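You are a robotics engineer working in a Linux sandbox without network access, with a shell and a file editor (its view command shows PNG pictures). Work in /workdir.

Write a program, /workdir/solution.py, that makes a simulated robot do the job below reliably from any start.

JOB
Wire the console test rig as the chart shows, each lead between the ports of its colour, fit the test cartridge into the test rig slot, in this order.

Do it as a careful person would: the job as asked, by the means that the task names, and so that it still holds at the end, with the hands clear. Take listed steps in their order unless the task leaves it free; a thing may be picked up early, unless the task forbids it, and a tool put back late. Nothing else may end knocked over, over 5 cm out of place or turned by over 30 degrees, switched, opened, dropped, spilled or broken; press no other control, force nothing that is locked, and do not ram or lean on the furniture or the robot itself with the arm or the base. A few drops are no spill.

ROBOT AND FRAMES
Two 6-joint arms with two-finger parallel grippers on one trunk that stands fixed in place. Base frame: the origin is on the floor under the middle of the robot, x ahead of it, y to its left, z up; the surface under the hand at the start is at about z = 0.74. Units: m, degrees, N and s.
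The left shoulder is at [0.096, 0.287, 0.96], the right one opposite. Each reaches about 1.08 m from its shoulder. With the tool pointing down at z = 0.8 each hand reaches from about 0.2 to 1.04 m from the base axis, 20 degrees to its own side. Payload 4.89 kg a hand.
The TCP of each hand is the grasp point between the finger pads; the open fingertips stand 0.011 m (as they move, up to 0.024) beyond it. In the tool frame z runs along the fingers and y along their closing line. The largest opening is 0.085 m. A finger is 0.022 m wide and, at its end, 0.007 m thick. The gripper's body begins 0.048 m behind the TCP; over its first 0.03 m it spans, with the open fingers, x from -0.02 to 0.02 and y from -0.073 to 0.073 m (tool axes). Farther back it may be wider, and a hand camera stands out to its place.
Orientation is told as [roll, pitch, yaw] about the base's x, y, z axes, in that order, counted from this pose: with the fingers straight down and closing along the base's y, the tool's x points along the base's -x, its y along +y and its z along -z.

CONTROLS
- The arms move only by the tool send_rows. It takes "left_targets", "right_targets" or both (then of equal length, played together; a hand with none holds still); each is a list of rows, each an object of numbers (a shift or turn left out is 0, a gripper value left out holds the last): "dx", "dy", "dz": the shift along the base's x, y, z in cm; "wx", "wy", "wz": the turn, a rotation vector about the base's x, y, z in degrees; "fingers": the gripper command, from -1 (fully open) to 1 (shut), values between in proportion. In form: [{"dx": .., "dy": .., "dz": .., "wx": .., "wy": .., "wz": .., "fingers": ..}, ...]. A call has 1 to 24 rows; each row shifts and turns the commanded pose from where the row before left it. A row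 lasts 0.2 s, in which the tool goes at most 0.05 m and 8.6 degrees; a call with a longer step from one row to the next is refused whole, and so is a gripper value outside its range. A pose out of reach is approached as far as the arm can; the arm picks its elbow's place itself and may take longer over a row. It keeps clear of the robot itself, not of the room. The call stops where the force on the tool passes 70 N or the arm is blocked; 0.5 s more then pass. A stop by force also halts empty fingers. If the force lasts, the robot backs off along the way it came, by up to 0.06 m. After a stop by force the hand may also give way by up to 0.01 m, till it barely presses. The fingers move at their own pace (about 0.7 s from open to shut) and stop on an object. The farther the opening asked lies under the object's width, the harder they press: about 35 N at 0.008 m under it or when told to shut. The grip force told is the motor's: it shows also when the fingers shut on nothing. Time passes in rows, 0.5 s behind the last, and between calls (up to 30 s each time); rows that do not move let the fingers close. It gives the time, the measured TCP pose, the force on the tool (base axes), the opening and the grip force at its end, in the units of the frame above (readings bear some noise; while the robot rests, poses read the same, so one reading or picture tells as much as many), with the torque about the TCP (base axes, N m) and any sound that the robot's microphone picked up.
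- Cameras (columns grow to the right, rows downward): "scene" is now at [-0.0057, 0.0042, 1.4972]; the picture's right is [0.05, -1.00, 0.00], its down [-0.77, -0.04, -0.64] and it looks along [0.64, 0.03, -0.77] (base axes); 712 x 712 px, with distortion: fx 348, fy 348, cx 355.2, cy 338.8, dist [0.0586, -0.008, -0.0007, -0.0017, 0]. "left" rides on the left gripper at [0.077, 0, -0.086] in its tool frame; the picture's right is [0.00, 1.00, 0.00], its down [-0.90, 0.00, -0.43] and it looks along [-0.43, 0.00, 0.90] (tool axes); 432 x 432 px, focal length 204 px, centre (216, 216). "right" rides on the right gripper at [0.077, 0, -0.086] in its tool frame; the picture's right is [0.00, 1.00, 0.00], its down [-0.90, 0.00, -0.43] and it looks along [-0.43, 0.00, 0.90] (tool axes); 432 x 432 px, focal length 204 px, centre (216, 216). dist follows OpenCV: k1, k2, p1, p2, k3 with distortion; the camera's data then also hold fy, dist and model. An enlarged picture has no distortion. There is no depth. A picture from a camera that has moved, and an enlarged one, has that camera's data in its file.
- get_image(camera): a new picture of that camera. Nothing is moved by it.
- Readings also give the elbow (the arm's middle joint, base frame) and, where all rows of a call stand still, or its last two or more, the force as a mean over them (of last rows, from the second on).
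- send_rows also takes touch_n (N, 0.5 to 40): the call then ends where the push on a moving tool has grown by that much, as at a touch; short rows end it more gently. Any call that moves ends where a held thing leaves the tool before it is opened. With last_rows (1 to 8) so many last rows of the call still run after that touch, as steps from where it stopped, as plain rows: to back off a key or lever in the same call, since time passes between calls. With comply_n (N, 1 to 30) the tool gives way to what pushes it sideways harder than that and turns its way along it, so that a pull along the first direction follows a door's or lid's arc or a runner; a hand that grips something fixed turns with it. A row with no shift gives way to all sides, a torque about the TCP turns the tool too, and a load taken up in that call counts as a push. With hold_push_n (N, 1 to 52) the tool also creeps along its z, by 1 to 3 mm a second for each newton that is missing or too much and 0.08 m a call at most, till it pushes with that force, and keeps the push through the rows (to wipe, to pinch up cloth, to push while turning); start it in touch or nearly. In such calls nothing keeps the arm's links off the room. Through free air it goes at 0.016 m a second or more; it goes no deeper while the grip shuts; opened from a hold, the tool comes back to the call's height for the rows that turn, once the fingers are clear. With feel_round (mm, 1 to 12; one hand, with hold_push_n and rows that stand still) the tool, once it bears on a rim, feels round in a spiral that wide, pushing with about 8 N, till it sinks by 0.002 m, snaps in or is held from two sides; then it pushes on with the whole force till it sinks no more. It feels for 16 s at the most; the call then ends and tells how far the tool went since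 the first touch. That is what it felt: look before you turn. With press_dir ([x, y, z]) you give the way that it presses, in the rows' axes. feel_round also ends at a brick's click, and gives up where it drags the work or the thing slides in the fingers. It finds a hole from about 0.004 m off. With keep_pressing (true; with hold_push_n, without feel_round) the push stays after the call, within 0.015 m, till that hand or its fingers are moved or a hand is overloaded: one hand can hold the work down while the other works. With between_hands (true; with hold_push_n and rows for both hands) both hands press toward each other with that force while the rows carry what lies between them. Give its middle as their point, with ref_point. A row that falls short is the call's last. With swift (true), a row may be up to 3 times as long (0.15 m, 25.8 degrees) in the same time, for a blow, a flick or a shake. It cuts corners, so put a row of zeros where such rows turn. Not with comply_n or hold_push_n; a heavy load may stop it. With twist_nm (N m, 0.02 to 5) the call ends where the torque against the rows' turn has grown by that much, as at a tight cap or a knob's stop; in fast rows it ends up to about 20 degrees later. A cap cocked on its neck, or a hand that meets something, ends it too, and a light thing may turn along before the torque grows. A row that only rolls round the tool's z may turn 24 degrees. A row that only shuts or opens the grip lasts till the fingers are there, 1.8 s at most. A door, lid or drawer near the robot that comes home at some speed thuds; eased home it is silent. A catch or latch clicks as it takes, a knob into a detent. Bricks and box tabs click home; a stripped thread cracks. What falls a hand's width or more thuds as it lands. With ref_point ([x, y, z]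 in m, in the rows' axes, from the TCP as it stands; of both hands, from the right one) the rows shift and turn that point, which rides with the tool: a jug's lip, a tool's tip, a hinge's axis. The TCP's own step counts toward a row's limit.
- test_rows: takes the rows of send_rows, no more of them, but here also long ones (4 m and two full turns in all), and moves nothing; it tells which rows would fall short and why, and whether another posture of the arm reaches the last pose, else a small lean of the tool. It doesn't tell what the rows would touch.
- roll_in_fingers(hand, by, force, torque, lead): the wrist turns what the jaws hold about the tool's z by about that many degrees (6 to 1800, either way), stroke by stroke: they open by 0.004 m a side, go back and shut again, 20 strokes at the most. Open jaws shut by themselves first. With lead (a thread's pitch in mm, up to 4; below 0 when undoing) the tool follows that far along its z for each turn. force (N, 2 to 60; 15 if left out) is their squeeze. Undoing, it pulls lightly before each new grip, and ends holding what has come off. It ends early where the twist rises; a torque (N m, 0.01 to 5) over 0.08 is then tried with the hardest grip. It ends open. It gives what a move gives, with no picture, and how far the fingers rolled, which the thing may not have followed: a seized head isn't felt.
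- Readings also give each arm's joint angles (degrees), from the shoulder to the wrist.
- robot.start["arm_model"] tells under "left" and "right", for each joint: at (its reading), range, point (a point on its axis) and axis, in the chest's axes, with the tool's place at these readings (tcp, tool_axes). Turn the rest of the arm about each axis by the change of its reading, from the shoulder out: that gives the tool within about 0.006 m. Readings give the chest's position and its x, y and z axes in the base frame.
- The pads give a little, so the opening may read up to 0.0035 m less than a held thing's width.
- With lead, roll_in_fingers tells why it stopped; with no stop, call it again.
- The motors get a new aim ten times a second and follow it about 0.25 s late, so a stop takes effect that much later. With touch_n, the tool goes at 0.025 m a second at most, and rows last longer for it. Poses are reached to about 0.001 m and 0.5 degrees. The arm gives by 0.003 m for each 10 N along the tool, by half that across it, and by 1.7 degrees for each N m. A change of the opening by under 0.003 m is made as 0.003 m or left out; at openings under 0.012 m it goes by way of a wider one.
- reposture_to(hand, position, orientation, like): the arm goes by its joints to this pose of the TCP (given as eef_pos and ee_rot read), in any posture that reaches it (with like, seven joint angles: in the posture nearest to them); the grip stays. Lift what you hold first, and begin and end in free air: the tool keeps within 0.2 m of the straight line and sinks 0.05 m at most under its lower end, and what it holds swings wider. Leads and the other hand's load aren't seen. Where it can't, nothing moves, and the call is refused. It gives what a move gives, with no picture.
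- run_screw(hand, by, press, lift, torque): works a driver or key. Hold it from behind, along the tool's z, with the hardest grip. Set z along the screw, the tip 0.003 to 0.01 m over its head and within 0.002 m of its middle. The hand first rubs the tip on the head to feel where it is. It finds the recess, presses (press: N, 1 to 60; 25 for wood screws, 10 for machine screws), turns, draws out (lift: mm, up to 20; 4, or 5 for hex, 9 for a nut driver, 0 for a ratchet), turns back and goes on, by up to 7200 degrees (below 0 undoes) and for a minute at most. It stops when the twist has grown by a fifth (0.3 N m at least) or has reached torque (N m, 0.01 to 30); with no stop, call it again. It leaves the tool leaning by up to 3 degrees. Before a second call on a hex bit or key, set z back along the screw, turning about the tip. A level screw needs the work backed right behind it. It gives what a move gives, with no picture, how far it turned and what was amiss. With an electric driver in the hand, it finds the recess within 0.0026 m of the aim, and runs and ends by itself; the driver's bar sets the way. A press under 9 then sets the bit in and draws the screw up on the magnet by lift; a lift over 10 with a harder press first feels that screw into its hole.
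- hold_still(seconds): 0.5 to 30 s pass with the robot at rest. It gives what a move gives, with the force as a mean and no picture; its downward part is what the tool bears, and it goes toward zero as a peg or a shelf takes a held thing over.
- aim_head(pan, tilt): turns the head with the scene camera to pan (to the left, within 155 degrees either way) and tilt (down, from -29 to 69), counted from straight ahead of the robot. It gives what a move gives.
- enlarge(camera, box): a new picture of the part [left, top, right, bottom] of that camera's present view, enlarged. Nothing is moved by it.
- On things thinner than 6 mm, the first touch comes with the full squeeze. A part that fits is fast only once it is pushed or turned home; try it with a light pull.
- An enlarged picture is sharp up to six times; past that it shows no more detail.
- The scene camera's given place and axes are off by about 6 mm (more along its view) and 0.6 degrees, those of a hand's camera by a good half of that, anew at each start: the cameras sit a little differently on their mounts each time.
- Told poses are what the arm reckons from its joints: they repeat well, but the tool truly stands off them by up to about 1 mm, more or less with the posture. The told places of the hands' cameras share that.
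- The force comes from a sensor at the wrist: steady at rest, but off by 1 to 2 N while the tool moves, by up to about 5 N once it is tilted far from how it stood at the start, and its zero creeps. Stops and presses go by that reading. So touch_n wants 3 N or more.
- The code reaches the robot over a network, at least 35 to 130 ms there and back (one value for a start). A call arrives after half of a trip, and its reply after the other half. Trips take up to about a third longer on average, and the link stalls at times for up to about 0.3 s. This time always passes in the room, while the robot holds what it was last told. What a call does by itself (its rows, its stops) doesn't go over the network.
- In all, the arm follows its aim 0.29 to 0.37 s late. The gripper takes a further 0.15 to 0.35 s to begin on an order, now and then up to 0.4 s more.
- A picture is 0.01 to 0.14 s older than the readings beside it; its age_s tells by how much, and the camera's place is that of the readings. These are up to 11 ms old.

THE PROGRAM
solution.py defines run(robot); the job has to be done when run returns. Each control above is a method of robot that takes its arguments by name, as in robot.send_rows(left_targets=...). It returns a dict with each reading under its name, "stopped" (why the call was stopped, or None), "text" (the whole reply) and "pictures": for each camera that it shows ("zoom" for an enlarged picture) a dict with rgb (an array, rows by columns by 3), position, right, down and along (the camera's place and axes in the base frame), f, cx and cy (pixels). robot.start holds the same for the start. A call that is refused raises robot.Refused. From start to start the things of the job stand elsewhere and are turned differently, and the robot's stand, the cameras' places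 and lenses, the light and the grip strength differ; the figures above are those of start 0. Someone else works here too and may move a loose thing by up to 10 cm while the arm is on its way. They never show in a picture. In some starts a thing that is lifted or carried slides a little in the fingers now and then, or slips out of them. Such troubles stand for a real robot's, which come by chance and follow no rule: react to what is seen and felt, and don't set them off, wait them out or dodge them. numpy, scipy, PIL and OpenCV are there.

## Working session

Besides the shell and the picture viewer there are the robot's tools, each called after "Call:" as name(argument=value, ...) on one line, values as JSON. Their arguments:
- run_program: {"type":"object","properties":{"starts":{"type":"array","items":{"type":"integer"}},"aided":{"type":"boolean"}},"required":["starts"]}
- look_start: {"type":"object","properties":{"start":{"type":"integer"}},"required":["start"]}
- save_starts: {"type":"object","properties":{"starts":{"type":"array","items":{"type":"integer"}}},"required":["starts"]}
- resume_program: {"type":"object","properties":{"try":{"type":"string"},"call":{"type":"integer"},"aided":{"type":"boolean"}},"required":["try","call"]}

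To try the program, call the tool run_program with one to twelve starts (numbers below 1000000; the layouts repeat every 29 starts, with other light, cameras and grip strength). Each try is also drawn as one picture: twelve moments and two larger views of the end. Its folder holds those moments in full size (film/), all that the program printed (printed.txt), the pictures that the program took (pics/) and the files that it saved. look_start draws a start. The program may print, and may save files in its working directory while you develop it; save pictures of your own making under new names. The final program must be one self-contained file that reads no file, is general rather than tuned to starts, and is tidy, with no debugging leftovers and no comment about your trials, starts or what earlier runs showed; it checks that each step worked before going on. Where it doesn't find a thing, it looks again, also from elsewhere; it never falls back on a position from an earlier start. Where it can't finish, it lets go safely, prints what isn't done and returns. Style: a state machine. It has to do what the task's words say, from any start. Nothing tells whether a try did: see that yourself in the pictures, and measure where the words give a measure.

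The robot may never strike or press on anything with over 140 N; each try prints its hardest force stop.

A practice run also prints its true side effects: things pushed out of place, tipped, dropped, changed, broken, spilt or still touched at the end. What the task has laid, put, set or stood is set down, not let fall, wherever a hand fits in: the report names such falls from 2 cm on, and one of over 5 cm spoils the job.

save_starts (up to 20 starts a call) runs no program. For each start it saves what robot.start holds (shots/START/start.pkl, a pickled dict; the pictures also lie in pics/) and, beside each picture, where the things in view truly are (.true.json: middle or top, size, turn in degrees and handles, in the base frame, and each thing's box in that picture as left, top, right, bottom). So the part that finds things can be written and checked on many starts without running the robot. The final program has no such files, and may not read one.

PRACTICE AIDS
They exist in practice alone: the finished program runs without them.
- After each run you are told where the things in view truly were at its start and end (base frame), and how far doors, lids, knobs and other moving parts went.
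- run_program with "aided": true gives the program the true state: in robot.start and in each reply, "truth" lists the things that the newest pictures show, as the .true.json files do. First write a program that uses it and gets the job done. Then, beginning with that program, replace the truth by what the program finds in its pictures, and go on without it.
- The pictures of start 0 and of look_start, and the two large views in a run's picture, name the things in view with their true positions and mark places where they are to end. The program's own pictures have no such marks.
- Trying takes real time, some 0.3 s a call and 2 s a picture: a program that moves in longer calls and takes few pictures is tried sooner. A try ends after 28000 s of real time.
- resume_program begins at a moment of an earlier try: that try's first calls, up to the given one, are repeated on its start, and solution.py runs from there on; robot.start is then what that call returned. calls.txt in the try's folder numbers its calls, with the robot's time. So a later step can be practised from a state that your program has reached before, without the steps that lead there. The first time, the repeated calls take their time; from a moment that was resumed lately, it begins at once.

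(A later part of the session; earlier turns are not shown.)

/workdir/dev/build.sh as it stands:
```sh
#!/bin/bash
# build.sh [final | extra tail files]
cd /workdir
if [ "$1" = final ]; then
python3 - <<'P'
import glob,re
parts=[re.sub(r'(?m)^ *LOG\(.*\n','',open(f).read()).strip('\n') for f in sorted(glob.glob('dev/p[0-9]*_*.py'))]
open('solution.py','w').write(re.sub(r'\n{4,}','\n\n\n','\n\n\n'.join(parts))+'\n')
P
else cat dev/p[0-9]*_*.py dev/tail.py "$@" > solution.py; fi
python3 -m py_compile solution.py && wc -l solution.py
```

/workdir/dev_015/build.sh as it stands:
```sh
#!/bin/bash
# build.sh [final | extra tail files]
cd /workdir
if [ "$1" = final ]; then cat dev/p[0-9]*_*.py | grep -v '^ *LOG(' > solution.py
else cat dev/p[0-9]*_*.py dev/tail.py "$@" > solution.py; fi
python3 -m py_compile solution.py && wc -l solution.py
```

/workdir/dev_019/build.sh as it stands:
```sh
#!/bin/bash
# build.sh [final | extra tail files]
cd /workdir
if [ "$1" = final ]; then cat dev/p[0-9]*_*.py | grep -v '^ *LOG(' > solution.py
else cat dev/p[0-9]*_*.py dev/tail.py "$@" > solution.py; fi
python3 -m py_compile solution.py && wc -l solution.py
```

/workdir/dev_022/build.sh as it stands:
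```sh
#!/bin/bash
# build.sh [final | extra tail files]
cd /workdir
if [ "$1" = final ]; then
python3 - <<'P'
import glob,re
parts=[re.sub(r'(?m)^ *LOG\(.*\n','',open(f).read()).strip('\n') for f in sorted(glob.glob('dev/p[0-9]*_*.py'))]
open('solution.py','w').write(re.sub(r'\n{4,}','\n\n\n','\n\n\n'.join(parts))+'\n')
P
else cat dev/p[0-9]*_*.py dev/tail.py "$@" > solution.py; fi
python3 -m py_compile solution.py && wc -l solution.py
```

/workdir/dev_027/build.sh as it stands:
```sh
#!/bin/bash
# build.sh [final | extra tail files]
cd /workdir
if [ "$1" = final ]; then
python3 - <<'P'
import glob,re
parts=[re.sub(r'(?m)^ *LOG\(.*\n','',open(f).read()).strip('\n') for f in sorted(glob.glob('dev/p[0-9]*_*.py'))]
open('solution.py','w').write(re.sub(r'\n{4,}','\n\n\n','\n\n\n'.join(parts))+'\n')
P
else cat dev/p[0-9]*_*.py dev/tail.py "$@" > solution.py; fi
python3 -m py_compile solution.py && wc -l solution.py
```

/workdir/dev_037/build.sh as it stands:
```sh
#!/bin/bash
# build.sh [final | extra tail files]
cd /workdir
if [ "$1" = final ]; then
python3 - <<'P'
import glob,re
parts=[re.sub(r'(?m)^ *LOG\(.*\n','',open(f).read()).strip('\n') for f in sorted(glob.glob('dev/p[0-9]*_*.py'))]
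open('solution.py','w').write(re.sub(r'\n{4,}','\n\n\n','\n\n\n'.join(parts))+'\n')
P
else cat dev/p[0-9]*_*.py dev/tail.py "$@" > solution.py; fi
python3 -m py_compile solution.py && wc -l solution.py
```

```bash
cd /workdir; dev/build.sh
```

```text
1866 solution.py
```

Call:
run_program(starts=[725,686,681,696,705,707,709,712,717,698,704,713], aided=true)

```text
start 725: the program ran to its end; ended at 207 s after 119 calls; force stops 3, the hardest at 92 N; side effects: rig red lead b is still touched; rig red lead is still touched; picture: runs/043_start725/film.png
truly, at the start (base frame, m): patch lead middle [0.655, 0.533, 0.743]; power plug middle [0.749, 0.554, 0.746], turned -90.0 degrees; power plug middle [0.749, 0.512, 0.746], turned -90.0 degrees; patch lead middle [0.656, 0.601, 0.743]; phono plug middle [0.748, 0.622, 0.746], turned -90.0 degrees; phono plug middle [0.748, 0.58, 0.746], turned -90.0 degrees; patch lead middle [0.795, 0.581, 0.746]; phono plug middle [0.848, 0.573, 0.746], turned -125.0 degrees; phono plug middle [0.824, 0.539, 0.746], turned -125.0 degrees; patch lead middle [0.583, -0.475, 0.743]; phono plug middle [0.659, -0.417, 0.746], turned -65.0 degrees; phono plug middle [0.677, -0.455, 0.746], turned -65.0 degrees; patch lead middle [0.756, -0.552, 0.743]; monitor plug middle [0.84, -0.502, 0.746], turned -72.0 degrees; monitor plug middle [0.854, -0.542, 0.746], turned -72.0 degrees; test cartridge middle [0.818, 0.417, 0.785], turned -1.0 degrees
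truly, at the end (base frame, m): patch lead middle [0.655, 0.533, 0.743]; power plug middle [0.749, 0.554, 0.746], turned -90.0 degrees; power plug middle [0.749, 0.512, 0.746], turned -90.0 degrees; patch lead middle [0.669, -0.022, 0.755]; phono plug middle [0.769, -0.092, 0.783], turned -91.0 degrees; phono plug middle [0.697, 0.094, 0.788], turned 161.0 degrees; patch lead middle [0.795, 0.581, 0.746]; phono plug middle [0.848, 0.573, 0.746], turned -125.0 degrees; phono plug middle [0.824, 0.539, 0.746], turned -125.0 degrees; patch lead middle [0.583, -0.475, 0.743]; phono plug middle [0.659, -0.417, 0.746], turned -65.0 degrees; phono plug middle [0.677, -0.455, 0.746], turned -65.0 degrees; patch lead middle [0.679, -0.196, 0.779]; monitor plug middle [0.769, -0.259, 0.784], turned -91.0 degrees; monitor plug middle [0.771, -0.146, 0.784], turned 89.0 degrees; test cartridge middle [0.818, 0.417, 0.785], turned -1.0 degrees
Stopped, as the hand keeps running into something. Not done: the red lead, the white lead, the yellow lead, the black lead, the cartridge.
{'survey': 1, 'find_plug': 4, 'sight_plug': 4, 'take_plug': 4, 'push_plug': 3, 'put_down': 1, 'back_off': 5}

start 686: the program ran to its end; ended at 515 s after 293 calls; force stops 0; side effects: none; picture: runs/043_start686/film.png
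truly, at the start (base frame, m): patch lead middle [0.609, 0.481, 0.743]; power plug middle [0.701, 0.507, 0.746], turned -87.0 degrees; power plug middle [0.703, 0.465, 0.746], turned -87.0 degrees; patch lead middle [0.507, 0.566, 0.742]; phono plug middle [0.602, 0.572, 0.746], turned -99.0 degrees; phono plug middle [0.596, 0.531, 0.746], turned -98.0 degrees; patch lead middle [0.879, 0.478, 0.743]; phono plug middle [0.97, 0.505, 0.746], turned -86.0 degrees; phono plug middle [0.973, 0.463, 0.746], turned -86.0 degrees; patch lead middle [0.617, -0.54, 0.743]; phono plug middle [0.696, -0.486, 0.746], turned -69.0 degrees; phono plug middle [0.712, -0.525, 0.746], turned -69.0 degrees; patch lead middle [0.716, -0.582, 0.743]; monitor plug middle [0.812, -0.564, 0.746], turned -92.0 degrees; monitor plug middle [0.811, -0.606, 0.746], turned -92.0 degrees; test cartridge middle [0.752, 0.379, 0.785], turned -4.0 degrees
truly, at the end (base frame, m): patch lead middle [0.61, 0.249, 0.763]; power plug middle [0.702, 0.288, 0.784], turned -94.0 degrees; power plug middle [0.695, 0.196, 0.784], turned -95.0 degrees; patch lead middle [0.598, -0.034, 0.762]; phono plug middle [0.683, 0.046, 0.783], turned -93.0 degrees; phono plug middle [0.67, -0.126, 0.784], turned -95.0 degrees; patch lead middle [0.604, 0.056, 0.766]; phono plug middle [0.69, 0.136, 0.784], turned -94.0 degrees; phono plug middle [0.677, -0.036, 0.784], turned -95.0 degrees; patch lead middle [0.639, 0.008, 0.774]; phono plug middle [0.673, -0.081, 0.784], turned -94.0 degrees; phono plug middle [0.686, 0.092, 0.784], turned -96.0 degrees; patch lead middle [0.574, -0.223, 0.777]; monitor plug middle [0.659, -0.292, 0.784], turned -95.0 degrees; monitor plug middle [0.668, -0.18, 0.784], turned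 86.0 degrees; test cartridge middle [0.757, 0.116, 0.847], turned -94.0 degrees
Done: the rig is wired and the cartridge is fitted.
{'survey': 1, 'find_plug': 10, 'sight_plug': 10, 'take_plug': 10, 'push_plug': 10, 'find_cartridge': 1}

start 681: the program ran to its end; ended at 576 s after 342 calls; force stops 0; side effects: none; picture: runs/043_start681/film.png
truly, at the start (base frame, m): patch lead middle [0.52, 0.381, 0.743]; power plug middle [0.598, 0.435, 0.746], turned -68.0 degrees; power plug middle [0.614, 0.396, 0.746], turned -68.0 degrees; patch lead middle [0.494, 0.511, 0.743]; phono plug middle [0.588, 0.526, 0.746], turned -94.0 degrees; phono plug middle [0.585, 0.484, 0.746], turned -94.0 degrees; patch lead middle [0.756, 0.505, 0.743]; phono plug middle [0.85, 0.491, 0.746], turned -111.0 degrees; phono plug middle [0.836, 0.452, 0.746], turned -111.0 degrees; patch lead middle [0.542, -0.585, 0.743]; phono plug middle [0.628, -0.542, 0.746], turned -76.0 degrees; phono plug middle [0.638, -0.583, 0.746], turned -76.0 degrees; patch lead middle [0.64, -0.541, 0.743]; monitor plug middle [0.727, -0.586, 0.746], turned -105.0 degrees; test cartridge middle [0.619, 0.318, 0.785], turned 2.0 degrees; test rig slot middle [0.651, 0.056, 0.823], turned -88.0 degrees
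truly, at the end (base frame, m): patch lead middle [0.489, 0.178, 0.776]; power plug middle [0.581, 0.129, 0.784], turned -88.0 degrees; power plug middle [0.579, 0.221, 0.784], turned 94.0 degrees; patch lead middle [0.521, -0.108, 0.773]; phono plug middle [0.589, -0.193, 0.784], turned -90.0 degrees; phono plug middle [0.585, -0.021, 0.784], turned -87.0 degrees; patch lead middle [0.505, -0.019, 0.767]; phono plug middle [0.583, 0.069, 0.784], turned -88.0 degrees; phono plug middle [0.587, -0.103, 0.784], turned -90.0 degrees; patch lead middle [0.507, -0.064, 0.763]; phono plug middle [0.584, 0.024, 0.784], turned -88.0 degrees; phono plug middle [0.588, -0.148, 0.784], turned -90.0 degrees; patch lead middle [0.504, -0.311, 0.783]; monitor plug middle [0.597, -0.36, 0.784], turned 90.0 degrees; monitor plug middle [0.594, -0.247, 0.784], turned -88.0 degrees; test cartridge middle [0.651, 0.056, 0.847], turned -88.0 degrees
Done: the rig is wired and the cartridge is fitted.
{'survey': 1, 'find_plug': 11, 'sight_plug': 10, 'take_plug': 10, 'push_plug': 13, 'find_cartridge': 2}

start 696: the program ran to its end; ended at 741 s after 434 calls; force stops 0; side effects: none; picture: runs/043_start696/film.png
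truly, at the start (base frame, m): patch lead middle [0.655, 0.533, 0.743]; power plug middle [0.749, 0.554, 0.746], turned -90.0 degrees; power plug middle [0.749, 0.512, 0.746], turned -90.0 degrees; patch lead middle [0.656, 0.601, 0.743]; phono plug middle [0.748, 0.622, 0.746], turned -90.0 degrees; phono plug middle [0.748, 0.58, 0.746], turned -90.0 degrees; patch lead middle [0.795, 0.581, 0.746]; phono plug middle [0.848, 0.573, 0.746], turned -125.0 degrees; phono plug middle [0.824, 0.539, 0.746], turned -125.0 degrees; patch lead middle [0.583, -0.475, 0.743]; phono plug middle [0.659, -0.417, 0.746], turned -65.0 degrees; phono plug middle [0.677, -0.455, 0.746], turned -65.0 degrees; patch lead middle [0.756, -0.552, 0.743]; monitor plug middle [0.84, -0.502, 0.746], turned -72.0 degrees; monitor plug middle [0.854, -0.542, 0.746], turned -72.0 degrees; test cartridge middle [0.818, 0.417, 0.785], turned -1.0 degrees
truly, at the end (base frame, m): patch lead middle [0.685, 0.278, 0.762]; power plug middle [0.774, 0.323, 0.783], turned -91.0 degrees; power plug middle [0.773, 0.231, 0.784], turned -91.0 degrees; patch lead middle [0.692, 0.0, 0.777]; phono plug middle [0.769, -0.092, 0.784], turned -92.0 degrees; phono plug middle [0.771, 0.081, 0.784], turned 89.0 degrees; patch lead middle [0.725, 0.08, 0.782]; phono plug middle [0.772, 0.17, 0.784], turned -88.0 degrees; phono plug middle [0.77, -0.002, 0.784], turned -92.0 degrees; patch lead middle [0.701, 0.047, 0.783]; phono plug middle [0.769, -0.047, 0.784], turned -90.0 degrees; phono plug middle [0.771, 0.126, 0.783], turned -95.0 degrees; patch lead middle [0.679, -0.196, 0.78]; monitor plug middle [0.769, -0.259, 0.784], turned -91.0 degrees; monitor plug middle [0.771, -0.146, 0.784], turned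 90.0 degrees; test cartridge middle [0.841, 0.155, 0.847], turned -91.0 degrees
Done: the rig is wired and the cartridge is fitted.
{'survey': 1, 'find_plug': 16, 'sight_plug': 12, 'take_plug': 12, 'push_plug': 14, 'put_down': 1, 'unplug': 4, 'find_cartridge': 1}

start 705: the program ran to its end; ended at 563 s after 322 calls; force stops 0; side effects: none; picture: runs/043_start705/film.png
truly, at the start (base frame, m): patch lead middle [0.518, 0.452, 0.745]; power plug middle [0.608, 0.483, 0.746], turned -86.0 degrees; power plug middle [0.611, 0.441, 0.746], turned -86.0 degrees; patch lead middle [0.444, 0.469, 0.743]; phono plug middle [0.539, 0.475, 0.746], turned -99.0 degrees; phono plug middle [0.533, 0.434, 0.746], turned -99.0 degrees; patch lead middle [0.791, 0.382, 0.743]; phono plug middle [0.873, 0.411, 0.746], turned -69.0 degrees; phono plug middle [0.888, 0.372, 0.746], turned -69.0 degrees; patch lead middle [0.527, -0.549, 0.743]; phono plug middle [0.622, -0.538, 0.746], turned -96.0 degrees; phono plug middle [0.617, -0.58, 0.746], turned -97.0 degrees; patch lead middle [0.587, -0.578, 0.744]; monitor plug middle [0.685, -0.586, 0.746], turned -108.0 degrees; monitor plug middle [0.672, -0.626, 0.746], turned -107.0 degrees; test cartridge middle [0.663, 0.334, 0.785], turned -6.0 degrees
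truly, at the end (base frame, m): patch lead middle [0.519, 0.206, 0.763]; power plug middle [0.611, 0.244, 0.784], turned -96.0 degrees; power plug middle [0.601, 0.153, 0.784], turned -96.0 degrees; patch lead middle [0.498, -0.073, 0.763]; phono plug middle [0.585, 0.003, 0.784], turned -95.0 degrees; phono plug middle [0.567, -0.168, 0.784], turned -97.0 degrees; patch lead middle [0.52, 0.013, 0.779]; phono plug middle [0.576, -0.078, 0.784], turned -98.0 degrees; phono plug middle [0.594, 0.093, 0.784], turned -94.0 degrees; patch lead middle [0.508, -0.032, 0.785]; phono plug middle [0.571, -0.124, 0.784], turned -96.0 degrees; phono plug middle [0.59, 0.048, 0.784], turned -97.0 degrees; patch lead middle [0.5, -0.254, 0.771]; monitor plug middle [0.552, -0.335, 0.784], turned -96.0 degrees; monitor plug middle [0.563, -0.222, 0.784], turned -96.0 degrees; test cartridge middle [0.661, 0.071, 0.847], turned -96.0 degrees
Done: the rig is wired and the cartridge is fitted.
{'survey': 1, 'find_plug': 12, 'sight_plug': 10, 'take_plug': 10, 'push_plug': 11, 'unplug': 1, 'find_cartridge': 1}

start 707: the program ran to its end; ended at 540 s after 309 calls; force stops 0; side effects: none; picture: runs/043_start707/film.png
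truly, at the start (base frame, m): patch lead middle [0.478, 0.557, 0.745]; power plug middle [0.559, 0.62, 0.746], turned -62.0 degrees; power plug middle [0.574, 0.555, 0.746], turned -75.0 degrees; patch lead middle [0.545, 0.613, 0.743]; phono plug middle [0.638, 0.629, 0.746], turned -94.0 degrees; phono plug middle [0.637, 0.587, 0.746], turned -91.0 degrees; patch lead middle [0.771, 0.462, 0.747]; phono plug middle [0.821, 0.459, 0.746], turned -60.0 degrees; phono plug middle [0.842, 0.423, 0.746], turned -60.0 degrees; patch lead middle [0.454, -0.459, 0.743]; phono plug middle [0.541, -0.419, 0.746], turned -75.0 degrees; phono plug middle [0.548, -0.459, 0.746], turned -80.0 degrees; patch lead middle [0.465, -0.523, 0.743]; monitor plug middle [0.561, -0.511, 0.746], turned -94.0 degrees; monitor plug middle [0.559, -0.552, 0.746], turned -95.0 degrees; test cartridge middle [0.666, 0.445, 0.785], turned -4.0 degrees
truly, at the end (base frame, m): patch lead middle [0.525, 0.312, 0.763]; power plug middle [0.616, 0.353, 0.784], turned -93.0 degrees; power plug middle [0.611, 0.261, 0.784], turned -94.0 degrees; patch lead middle [0.518, 0.031, 0.762]; phono plug middle [0.601, 0.111, 0.784], turned -93.0 degrees; phono plug middle [0.59, -0.06, 0.784], turned -95.0 degrees; patch lead middle [0.577, 0.131, 0.797]; phono plug middle [0.596, 0.029, 0.784], turned -94.0 degrees; phono plug middle [0.607, 0.201, 0.784], turned -93.0 degrees; patch lead middle [0.557, 0.074, 0.774]; phono plug middle [0.593, -0.016, 0.784], turned -94.0 degrees; phono plug middle [0.604, 0.157, 0.784], turned -94.0 degrees; patch lead middle [0.527, -0.15, 0.768]; monitor plug middle [0.582, -0.228, 0.784], turned -94.0 degrees; monitor plug middle [0.589, -0.115, 0.784], turned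 -94.0 degrees; test cartridge middle [0.674, 0.182, 0.847], turned -94.0 degrees
Done: the rig is wired and the cartridge is fitted.
{'survey': 1, 'find_plug': 11, 'sight_plug': 10, 'take_plug': 10, 'push_plug': 10, 'find_cartridge': 2}

start 709: the program ran to its end; ended at 530 s after 293 calls; force stops 0; side effects: none; picture: runs/043_start709/film.png
truly, at the start (base frame, m): patch lead middle [0.533, 0.497, 0.743]; power plug middle [0.629, 0.501, 0.746], turned -100.0 degrees; power plug middle [0.622, 0.46, 0.746], turned -100.0 degrees; patch lead middle [0.538, 0.556, 0.743]; phono plug middle [0.631, 0.577, 0.746], turned -90.0 degrees; phono plug middle [0.631, 0.535, 0.746], turned -90.0 degrees; patch lead middle [0.799, 0.466, 0.743]; phono plug middle [0.88, 0.514, 0.746], turned -69.0 degrees; phono plug middle [0.895, 0.475, 0.746], turned -69.0 degrees; patch lead middle [0.566, -0.545, 0.743]; phono plug middle [0.655, -0.509, 0.746], turned -81.0 degrees; phono plug middle [0.661, -0.551, 0.746], turned -81.0 degrees; patch lead middle [0.642, -0.539, 0.744]; monitor plug middle [0.739, -0.514, 0.746], turned -99.0 degrees; monitor plug middle [0.733, -0.556, 0.746], turned -99.0 degrees; test cartridge middle [0.688, 0.391, 0.785], turned 2.0 degrees
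truly, at the end (base frame, m): patch lead middle [0.561, 0.245, 0.762]; power plug middle [0.648, 0.295, 0.783], turned -88.0 degrees; power plug middle [0.652, 0.203, 0.784], turned -88.0 degrees; patch lead middle [0.582, -0.036, 0.762]; phono plug middle [0.657, 0.053, 0.784], turned -87.0 degrees; phono plug middle [0.663, -0.12, 0.784], turned -89.0 degrees; patch lead middle [0.577, 0.054, 0.766]; phono plug middle [0.653, 0.143, 0.784], turned -87.0 degrees; phono plug middle [0.66, -0.03, 0.784], turned -89.0 degrees; patch lead middle [0.626, 0.009, 0.779]; phono plug middle [0.662, -0.075, 0.784], turned -88.0 degrees; phono plug middle [0.655, 0.098, 0.784], turned -90.0 degrees; patch lead middle [0.582, -0.223, 0.773]; monitor plug middle [0.672, -0.287, 0.784], turned -88.0 degrees; monitor plug middle [0.668, -0.174, 0.784], turned 92.0 degrees; test cartridge middle [0.723, 0.131, 0.847], turned -88.0 degrees
Done: the rig is wired and the cartridge is fitted.
{'survey': 1, 'find_plug': 10, 'sight_plug': 10, 'take_plug': 10, 'push_plug': 10, 'find_cartridge': 1}

start 712: the program ran to its end; ended at 514 s after 292 calls; force stops 0; side effects: none; picture: runs/043_start712/film.png
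truly, at the start (base frame, m): patch lead middle [0.63, 0.471, 0.743]; power plug middle [0.721, 0.5, 0.746], turned -85.0 degrees; power plug middle [0.725, 0.458, 0.746], turned -85.0 degrees; patch lead middle [0.606, 0.551, 0.743]; phono plug middle [0.698, 0.572, 0.746], turned -90.0 degrees; phono plug middle [0.698, 0.53, 0.746], turned -90.0 degrees; patch lead middle [0.912, 0.33, 0.743]; phono plug middle [0.986, 0.39, 0.746], turned -64.0 degrees; phono plug middle [1.004, 0.352, 0.746], turned -64.0 degrees; patch lead middle [0.612, -0.544, 0.743]; phono plug middle [0.707, -0.534, 0.746], turned -96.0 degrees; phono plug middle [0.702, -0.576, 0.746], turned -96.0 degrees; patch lead middle [0.689, -0.592, 0.744]; monitor plug middle [0.778, -0.562, 0.746], turned -76.0 degrees; monitor plug middle [0.788, -0.603, 0.746], turned -76.0 degrees; test cartridge middle [0.746, 0.391, 0.785], turned -1.0 degrees
truly, at the end (base frame, m): patch lead middle [0.611, 0.258, 0.775]; power plug middle [0.701, 0.205, 0.784], turned -91.0 degrees; power plug middle [0.702, 0.297, 0.783], turned 92.0 degrees; patch lead middle [0.62, -0.031, 0.763]; phono plug middle [0.699, 0.054, 0.784], turned -90.0 degrees; phono plug middle [0.697, -0.118, 0.784], turned -92.0 degrees; patch lead middle [0.62, 0.063, 0.787]; phono plug middle [0.698, -0.028, 0.784], turned -91.0 degrees; phono plug middle [0.7, 0.145, 0.784], turned 90.0 degrees; patch lead middle [0.66, 0.014, 0.776]; phono plug middle [0.698, -0.073, 0.784], turned -91.0 degrees; phono plug middle [0.699, 0.1, 0.784], turned -93.0 degrees; patch lead middle [0.608, -0.224, 0.781]; monitor plug middle [0.698, -0.285, 0.784], turned -91.0 degrees; monitor plug middle [0.699, -0.172, 0.784], turned 90.0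 degrees; test cartridge middle [0.769, 0.129, 0.847], turned -91.0 degrees
Done: the rig is wired and the cartridge is fitted.
{'survey': 1, 'find_plug': 10, 'sight_plug': 10, 'take_plug': 10, 'push_plug': 10, 'find_cartridge': 1}

start 717: the program ran to its end; ended at 505 s after 310 calls; force stops 0; side effects: none; picture: runs/043_start717/film.png
truly, at the start (base frame, m): patch lead middle [0.443, 0.415, 0.743]; power plug middle [0.533, 0.448, 0.746], turned -83.0 degrees; power plug middle [0.538, 0.406, 0.746], turned -83.0 degrees; patch lead middle [0.332, 0.491, 0.74]; phono plug middle [0.424, 0.515, 0.746], turned -88.0 degrees; phono plug middle [0.426, 0.473, 0.746], turned -88.0 degrees; patch lead middle [0.588, 0.451, 0.743]; phono plug middle [0.667, 0.485, 0.746], turned -80.0 degrees; phono plug middle [0.674, 0.443, 0.746], turned -80.0 degrees; patch lead middle [0.42, -0.533, 0.743]; phono plug middle [0.515, -0.528, 0.746], turned -100.0 degrees; phono plug middle [0.508, -0.569, 0.746], turned -100.0 degrees; patch lead middle [0.535, -0.521, 0.743]; monitor plug middle [0.633, -0.52, 0.746], turned -101.0 degrees; monitor plug middle [0.624, -0.561, 0.746], turned -101.0 degrees; test cartridge middle [0.583, 0.334, 0.785], turned 1.0 degrees
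truly, at the end (base frame, m): patch lead middle [0.493, 0.212, 0.767]; power plug middle [0.545, 0.146, 0.784], turned -89.0 degrees; power plug middle [0.543, 0.237, 0.784], turned -88.0 degrees; patch lead middle [0.484, -0.092, 0.773]; phono plug middle [0.553, -0.177, 0.784], turned -91.0 degrees; phono plug middle [0.548, -0.005, 0.784], turned -87.0 degrees; patch lead middle [0.472, -0.003, 0.767]; phono plug middle [0.546, 0.085, 0.784], turned -88.0 degrees; phono plug middle [0.551, -0.087, 0.784], turned -89.0 degrees; patch lead middle [0.47, -0.048, 0.762]; phono plug middle [0.547, 0.04, 0.784], turned -87.0 degrees; phono plug middle [0.551, -0.132, 0.784], turned -90.0 degrees; patch lead middle [0.467, -0.295, 0.782]; monitor plug middle [0.559, -0.344, 0.784], turned 91.0 degrees; monitor plug middle [0.556, -0.231, 0.784], turned -88.0 degrees; test cartridge middle [0.616, 0.072, 0.847], turned -89.0 degrees
Done: the rig is wired and the cartridge is fitted.
{'survey': 1, 'find_plug': 11, 'sight_plug': 10, 'take_plug': 10, 'push_plug': 10, 'find_cartridge': 2}

start 698: the program ran to its end; ended at 532 s after 297 calls; force stops 0; side effects: none; picture: runs/043_start698/film.png
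truly, at the start (base frame, m): patch lead middle [0.597, 0.512, 0.743]; power plug middle [0.688, 0.541, 0.746], turned -85.0 degrees; power plug middle [0.692, 0.499, 0.746], turned -85.0 degrees; patch lead middle [0.606, 0.604, 0.743]; phono plug middle [0.698, 0.628, 0.746], turned -88.0 degrees; phono plug middle [0.7, 0.586, 0.746], turned -88.0 degrees; patch lead middle [0.896, 0.516, 0.743]; phono plug middle [0.991, 0.516, 0.746], turned -103.0 degrees; phono plug middle [0.982, 0.475, 0.746], turned -103.0 degrees; patch lead middle [0.551, -0.465, 0.743]; phono plug middle [0.644, -0.442, 0.746], turned -88.0 degrees; phono plug middle [0.645, -0.483, 0.746], turned -88.0 degrees; patch lead middle [0.713, -0.468, 0.743]; monitor plug middle [0.807, -0.444, 0.746], turned -118.0 degrees; monitor plug middle [0.787, -0.481, 0.746], turned -118.0 degrees; test cartridge middle [0.733, 0.428, 0.785], turned 0.0 degrees
truly, at the end (base frame, m): patch lead middle [0.642, 0.31, 0.766]; power plug middle [0.689, 0.241, 0.784], turned -90.0 degrees; power plug middle [0.689, 0.333, 0.784], turned -89.0 degrees; patch lead middle [0.609, 0.004, 0.764]; phono plug middle [0.688, 0.09, 0.783], turned -89.0 degrees; phono plug middle [0.688, -0.082, 0.784], turned -91.0 degrees; patch lead middle [0.607, 0.09, 0.772]; phono plug middle [0.689, 0.18, 0.784], turned -89.0 degrees; phono plug middle [0.688, 0.008, 0.784], turned -90.0 degrees; patch lead middle [0.611, 0.057, 0.774]; phono plug middle [0.688, -0.037, 0.784], turned -91.0 degrees; phono plug middle [0.689, 0.136, 0.784], turned 90.0 degrees; patch lead middle [0.606, -0.213, 0.764]; monitor plug middle [0.69, -0.136, 0.784], turned -90.0 degrees; monitor plug middle [0.69, -0.249, 0.784], turned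 -91.0 degrees; test cartridge middle [0.758, 0.166, 0.847], turned -90.0 degrees
Done: the rig is wired and the cartridge is fitted.
{'survey': 1, 'find_plug': 10, 'sight_plug': 10, 'take_plug': 10, 'push_plug': 10, 'find_cartridge': 1}

start 704: the program ran to its end; ended at 508 s after 292 calls; force stops 0; side effects: none; picture: runs/043_start704/film.png
truly, at the start (base frame, m): patch lead middle [0.562, 0.526, 0.743]; power plug middle [0.653, 0.556, 0.746], turned -85.0 degrees; power plug middle [0.657, 0.514, 0.746], turned -85.0 degrees; patch lead middle [0.459, 0.616, 0.742]; phono plug middle [0.554, 0.621, 0.746], turned -100.0 degrees; phono plug middle [0.547, 0.579, 0.746], turned -100.0 degrees; patch lead middle [0.779, 0.518, 0.743]; phono plug middle [0.859, 0.568, 0.746], turned -71.0 degrees; phono plug middle [0.874, 0.529, 0.746], turned -70.0 degrees; patch lead middle [0.686, -0.512, 0.743]; phono plug middle [0.779, -0.49, 0.746], turned -89.0 degrees; phono plug middle [0.779, -0.532, 0.746], turned -89.0 degrees; patch lead middle [0.615, -0.485, 0.745]; monitor plug middle [0.712, -0.471, 0.746], turned -94.0 degrees; monitor plug middle [0.709, -0.513, 0.746], turned -96.0 degrees; test cartridge middle [0.717, 0.424, 0.785], turned -8.0 degrees
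truly, at the end (base frame, m): patch lead middle [0.567, 0.303, 0.762]; power plug middle [0.661, 0.336, 0.784], turned -99.0 degrees; power plug middle [0.648, 0.245, 0.784], turned -99.0 degrees; patch lead middle [0.537, 0.022, 0.763]; phono plug middle [0.626, 0.096, 0.784], turned -98.0 degrees; phono plug middle [0.602, -0.075, 0.784], turned -99.0 degrees; patch lead middle [0.546, 0.107, 0.772]; phono plug middle [0.639, 0.185, 0.784], turned -98.0 degrees; phono plug middle [0.614, 0.014, 0.784], turned -99.0 degrees; patch lead middle [0.545, 0.074, 0.774]; phono plug middle [0.608, -0.03, 0.784], turned -99.0 degrees; phono plug middle [0.633, 0.141, 0.784], turned 82.0 degrees; patch lead middle [0.501, -0.172, 0.762]; monitor plug middle [0.596, -0.129, 0.784], turned -98.0 degrees; monitor plug middle [0.58, -0.24, 0.784], turned -98.0 degrees; test cartridge middle [0.705, 0.161, 0.847], turned -98.0 degrees
Done: the rig is wired and the cartridge is fitted.
{'survey': 1, 'find_plug': 10, 'sight_plug': 10, 'take_plug': 10, 'push_plug': 10, 'find_cartridge': 1}

start 713: the program ran to its end; ended at 593 s after 324 calls; force stops 0; side effects: none; picture: runs/043_start713/film.png
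truly, at the start (base frame, m): patch lead middle [0.435, 0.333, 0.743]; power plug middle [0.511, 0.391, 0.746], turned -66.0 degrees; power plug middle [0.529, 0.353, 0.746], turned -66.0 degrees; patch lead middle [0.44, 0.454, 0.743]; phono plug middle [0.533, 0.475, 0.746], turned -90.0 degrees; phono plug middle [0.533, 0.433, 0.746], turned -90.0 degrees; patch lead middle [0.737, 0.31, 0.743]; phono plug middle [0.81, 0.286, 0.746], turned -94.0 degrees; phono plug middle [0.807, 0.244, 0.746], turned -94.0 degrees; patch lead middle [0.403, -0.632, 0.743]; phono plug middle [0.489, -0.591, 0.746], turned -77.0 degrees; phono plug middle [0.499, -0.632, 0.746], turned -77.0 degrees; patch lead middle [0.587, -0.712, 0.743]; monitor plug middle [0.653, -0.639, 0.746], turned -54.0 degrees; monitor plug middle [0.677, -0.674, 0.746], turned -54.0 degrees; test cartridge middle [0.624, 0.283, 0.785], turned 0.0 degrees
truly, at the end (base frame, m): patch lead middle [0.493, 0.142, 0.762]; power plug middle [0.581, 0.188, 0.784], turned -90.0 degrees; power plug middle [0.581, 0.096, 0.783], turned -90.0 degrees; patch lead middle [0.503, -0.14, 0.762]; phono plug middle [0.581, -0.054, 0.784], turned -89.0 degrees; phono plug middle [0.581, -0.227, 0.784], turned -91.0 degrees; patch lead middle [0.505, -0.043, 0.765]; phono plug middle [0.581, 0.036, 0.784], turned -89.0 degrees; phono plug middle [0.581, -0.137, 0.784], turned -90.0 degrees; patch lead middle [0.544, -0.096, 0.775]; phono plug middle [0.581, -0.182, 0.784], turned -90.0 degrees; phono plug middle [0.581, -0.009, 0.784], turned -92.0 degrees; patch lead middle [0.543, -0.324, 0.762]; monitor plug middle [0.584, -0.394, 0.784], turned -90.0 degrees; monitor plug middle [0.584, -0.281, 0.784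], turned -90.0 degrees; test cartridge middle [0.65, 0.021, 0.847], turned -90.0 degrees
Done: the rig is wired and the cartridge is fitted.
{'survey': 1, 'find_plug': 11, 'sight_plug': 10, 'take_plug': 10, 'push_plug': 12, 'unplug': 1, 'find_cartridge': 1}
```

```bash
cd /workdir; cat runs/043_start725/log.txt | cut -c1-260; tail -50 runs/043_start725/calls.txt | cut -c1-200
```

```text
  0   0.0 == survey  
  4   5.2 == calibrate  
 14  21.6 calib left [0.7841 0.0237 0.0013] -0.65 [ 1.1 -1.8 -3.1 -0.5  4.4 -8.2] 18 [0.1 0.3]
 26  42.7 calib right [0.784  0.0251 0.0001] -0.54 [ 1.5  0.9 -5.3 -1.  -5.2 -0.9] 15 [0.1 0.2]
 34  49.9 spot blue [ 0.0732 -0.5191  0.746 ]
 34  49.9 spot red [-0.0279  0.5912  0.746 ]
 34  49.9 spot white [-0.1043 -0.4343  0.746 ]
 34  49.9 spot yellow [-0.012   0.5297  0.746 ]
 34  49.9 spot black [-0.0279  0.5242  0.746 ]
 34  49.9 == choose_lead  
 34  49.9 == find_plug blue 
 36  55.6 found ['(0.086,-0.562,0.7460 y19 p0.0 s1.06) room 0/24', '(0.072,-0.522,0.7460 y19 p0.0 s1.06) room 0/24'] None
 36  55.6 == sight_plug blue right
 38  58.8 close (0.073,-0.522,0.7460 y19 p-0.9 s1.06) 1 1 err[1.5 0.4 0.1] dyaw 0.7 dpitch -0.9 (true 0)
 38  58.8 == take_plug blue right
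 40  61.0 settle [-1.5  0.8  0.4] [0.1 0.2 0.1]
 42  64.9 gripped err[1.5 0.4 0.1] dyaw 0.7 dpitch -0.9 (true 0) footing [ 0. 24.] off [-0.5 -0.3  0.1] w 0.0124 hold [-15.9   0.   25.2] 16.1
 42  64.9 == lay_lead blue right
 45  77.9 == check_hold blue right
 47  80.8 inhand moved [-1.7  0.   0.5] p 1.3 (-4.6) 1 1 err[-0.7 -0.   0.4] dyaw -0.5 dpitch -0.6 (true -4) w 0.0124 port -0.2839 1
 47  80.8 == sight_port blue right
 49  83.9 port [-0.2  0.5  0. ]
 49  83.9 == push_plug blue right
 51  87.1 settle [-0.  -0.6 -0.3] [-0.3  0.   0.2]
 53  92.3 heard snap
 53  92.3 pushed  snap [-1.  -0.9 -0.3] [-1.4 -0.6  0.2]
 55  95.5 pressed [-1.  -0.9 -0.4] [ 0.9 -3.2 -0.7] 
 55  95.5 == let_go blue right
 57  98.3 == choose_lead blue right
 57  98.3 == find_plug blue right
 59 101.1 found ['(-0.098,-0.034,0.7460 y71 p0.0 s1.05) room 0/24'] None
 59 101.1 == sight_plug blue right
 61 105.0 close (-0.098,-0.033,0.7482 y71 p6.3 s1.05) 1 1 err[ 1.2 -0.  -1. ] dyaw -2.3 dpitch -0.7 (true 7)
 61 105.0 == take_plug blue right
 63 107.4 settle [0.7 0.  0.3] [ 0.2 -0.1 -0.1]
 65 111.3 gripped err[ 1.2 -0.  -1. ] dyaw -2.3 dpitch -0.7 (true 7) footing [ 0. 24.] off [ 0.8 -0.1  0.2] w 0.0124 hold [-15.4   0.   25.8] 15.2
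 65 111.3 == raise_plug blue right
 66 112.8 == check_hold blue right
 68 115.0 inhand moved [ 1.2 -0.   0.1] p 0.9 (-4.5) 1 1 err[ 3.2 -0.4 -1. ] dyaw 1.3 dpitch -0.5 (true -4) w 0.0124 port -0.1707 -1.0
 68 115.0 == sight_port blue right
 70 118.1 port [0.5 0.3 0. ]
 70 118.1 == push_plug blue right
 72 121.3 settle [ 0.5  0.  -0.1] [0.3 0.  0. ]
 74 127.0 heard snap
 74 127.0 pushed  snap [ 2.2 -1.3 -1.4] [-1.  -2.4 -0.4]
 76 130.0 pressed [ 2.2 -1.3 -1.4] [-1.1 -3.3 -0.2] 
 76 130.0 == let_go blue right
 78 132.9 == choose_lead blue right
 78 132.9 == find_plug red right
 81 140.2 found ['(-0.027,0.556,0.7460 y1 p0.0 s1.06) room 0/20', '(-0.027,0.598,0.7460 y1 p0.0 s1.06) room 0/24'] None
 81 140.2 == sight_plug red left
 83 142.9 close (-0.027,0.598,0.7463 y1 p0.8 s1.06) 1 1 err[ 2.3 -0.3  1.6] dyaw 0.0 dpitch 0.8 (true 0)
 83 142.9 == take_plug red left
 85 145.2 settle [ 1.5 -1.   2.1] [-0.1  0.1 -0. ]
 87 149.0 gripped err[ 2.3 -0.3  1.6] dyaw 0.0 dpitch 0.8 (true 0) footing [ 0. 24.] off [-0.5  0.  -0.9] w 0.0124 hold [-16.5   0.   19.5] 4.9
 87 149.0 == lay_lead red left
 90 161.0 == check_hold red left
 92 164.0 inhand moved [0.3 0.  0.4] p 1.2 (6.6) 1 1 err[ 2.3 -0.7  0.4] dyaw -2.4 dpitch -1.4 (true 8) w 0.0121 port -0.1168 1
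 92 164.0 == sight_port red left
 94 167.1 port [ 0.5 -0.1  0. ]
 94 167.1 == push_plug red left
 96 170.5 settle [-0.6 -0.7 -0.4] [-0.1 -0.3  0. ]
 98 175.1 heard snap
 98 175.1 pushed  snap [ 0.3  0.  -1. ] [-1.6  0.8 -1.5]
100 178.5 pressed [ 0.2 -0.1 -1. ] [-1.6  0.2 -0.7] 
100 178.5 == let_go red left
102 181.4 == choose_lead red left
102 181.4 == find_plug red left
104 184.4 found ['(-0.047,0.141,0.7460 y64 p0.0 s1.06) room 0/24'] None
104 184.4 == sight_plug red left
106 188.4 close (-0.049,0.141,0.7452 y65 p-29.8 s0.00) 1 1 err[-0.2 -0.7 -2.6] dyaw -3.8 dpitch -38.8 (true 9)
106 188.4 == take_plug red left
108 190.7 settle [ 1.  -0.2  0. ] [-0.   0.2 -0.2]
110 194.5 gripped err[-0.2 -0.7 -2.6] dyaw -3.8 dpitch -38.8 (true 9) footing [ 0. 24.] off [ 0.2 -0.4 -0.9] w 0.0124 hold [-12.4   0.   35.8] 70.0
110 194.5 == raise_plug red left
111 196.1 == check_hold red left
113 197.8 inhand moved [0. 0. 0.] p 0.0 (-45.1) 0 0 err[-0.4 -0.2 -3.7] dyaw 0.6 dpitch -39.1 (true -6) w 0.0124 port 0.0564 -1.0
113 197.8 == put_down red left
114 201.2 MOVE left True [ 4.2  1.4 14.7] 6.9 Pose(position=array([-0.0989,  0.0504,  0.7666]), yaw=np.float64(60.0), pitch=np.float64(70.00124982754902))
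114 201.2 == back_off red left
115 202.3 STOP stopped in row 2 (left hand): the force on the tool passed its limit at 88 N (the readings are from after the stop); the commanded pose is now the measured one
115 202.3 MOVE left False [-3.9  1.6 21.9] 4.6 Pose(position=array([-0.0989,  0.0504,  0.7666]), yaw=np.float64(60.0), pitch=np.float64(70.00124982754902))
115 202.3 == back_off red left
116 203.4 MOVE left True [ 3.5 -0.4 15. ] 6.5 Pose(position=array([-0.0989,  0.0504,  0.7666]), yaw=np.float64(60.0), pitch=np.float64(70.00124982754902))
116 203.4 == back_off red left
117 204.6 STOP stopped in row 2 (left hand): the force on the tool passed its limit at 82 N (the readings are from after the stop); the commanded pose is now the measured one
117 204.6 MOVE left False [ 1.3  0.  19.6] 5.8 Pose(position=array([-0.0989,  0.0504,  0.7666]), yaw=np.float64(60.0), pitch=np.float64(70.00124982754902))
117 204.6 == back_off red left
118 205.8 MOVE left True [ 1.9 -1.2 16. ] 6.3 Pose(position=array([-0.0989,  0.0504,  0.7666]), yaw=np.float64(60.0), pitch=np.float64(70.00124982754902))
118 205.8 == back_off red left
118 205.8 == give_up red left
119 206.9 STOP stopped in row 2 (left hand): the force on the tool passed its limit at 92 N (the readings are from after the stop); the commanded pose is now the measured one
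119 206.9 MOVE left False [-2.2 -4.9 26.9] 2.9 Pose(position=array([-0.0989,  0.0504,  0.7666]), yaw=np.float64(60.0), pitch=np.float64(70.00124982754902))
70 118.2 s enlarge
71 120.3 s send_rows
72 121.3 s send_rows
73 122.4 s send_rows
74 127.0 s send_rows
75 128.5 s send_rows
76 130.0 s send_rows
77 131.4 s send_rows
78 132.9 s send_rows
79 136.8 s send_rows
80 140.2 s send_rows
81 140.3 s enlarge
82 142.9 s send_rows
83 143.0 s enlarge
84 144.2 s send_rows
85 145.2 s send_rows
86 147.7 s send_rows
87 149.0 s send_rows
88 153.0 s send_rows
89 156.7 s send_rows
90 161.0 s send_rows
91 164.0 s send_rows
92 164.1 s enlarge
93 167.1 s send_rows
94 167.2 s enlarge
95 169.5 s send_rows
96 170.5 s send_rows
97 171.6 s send_rows
98 175.1 s send_rows
99 176.9 s send_rows
100 178.5 s send_rows
101 179.9 s send_rows
102 181.4 s send_rows
103 184.4 s send_rows
104 184.5 s enlarge
105 188.4 s send_rows
106 188.5 s enlarge
107 189.8 s send_rows
108 190.7 s send_rows
109 193.2 s send_rows
110 194.5 s send_rows
111 196.1 s send_rows
112 197.8 s send_rows
113 197.9 s enlarge
114 201.2 s send_rows
115 202.3 s send_rows
116 203.4 s send_rows
117 204.6 s send_rows
118 205.8 s send_rows
119 206.9 s send_rows
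```

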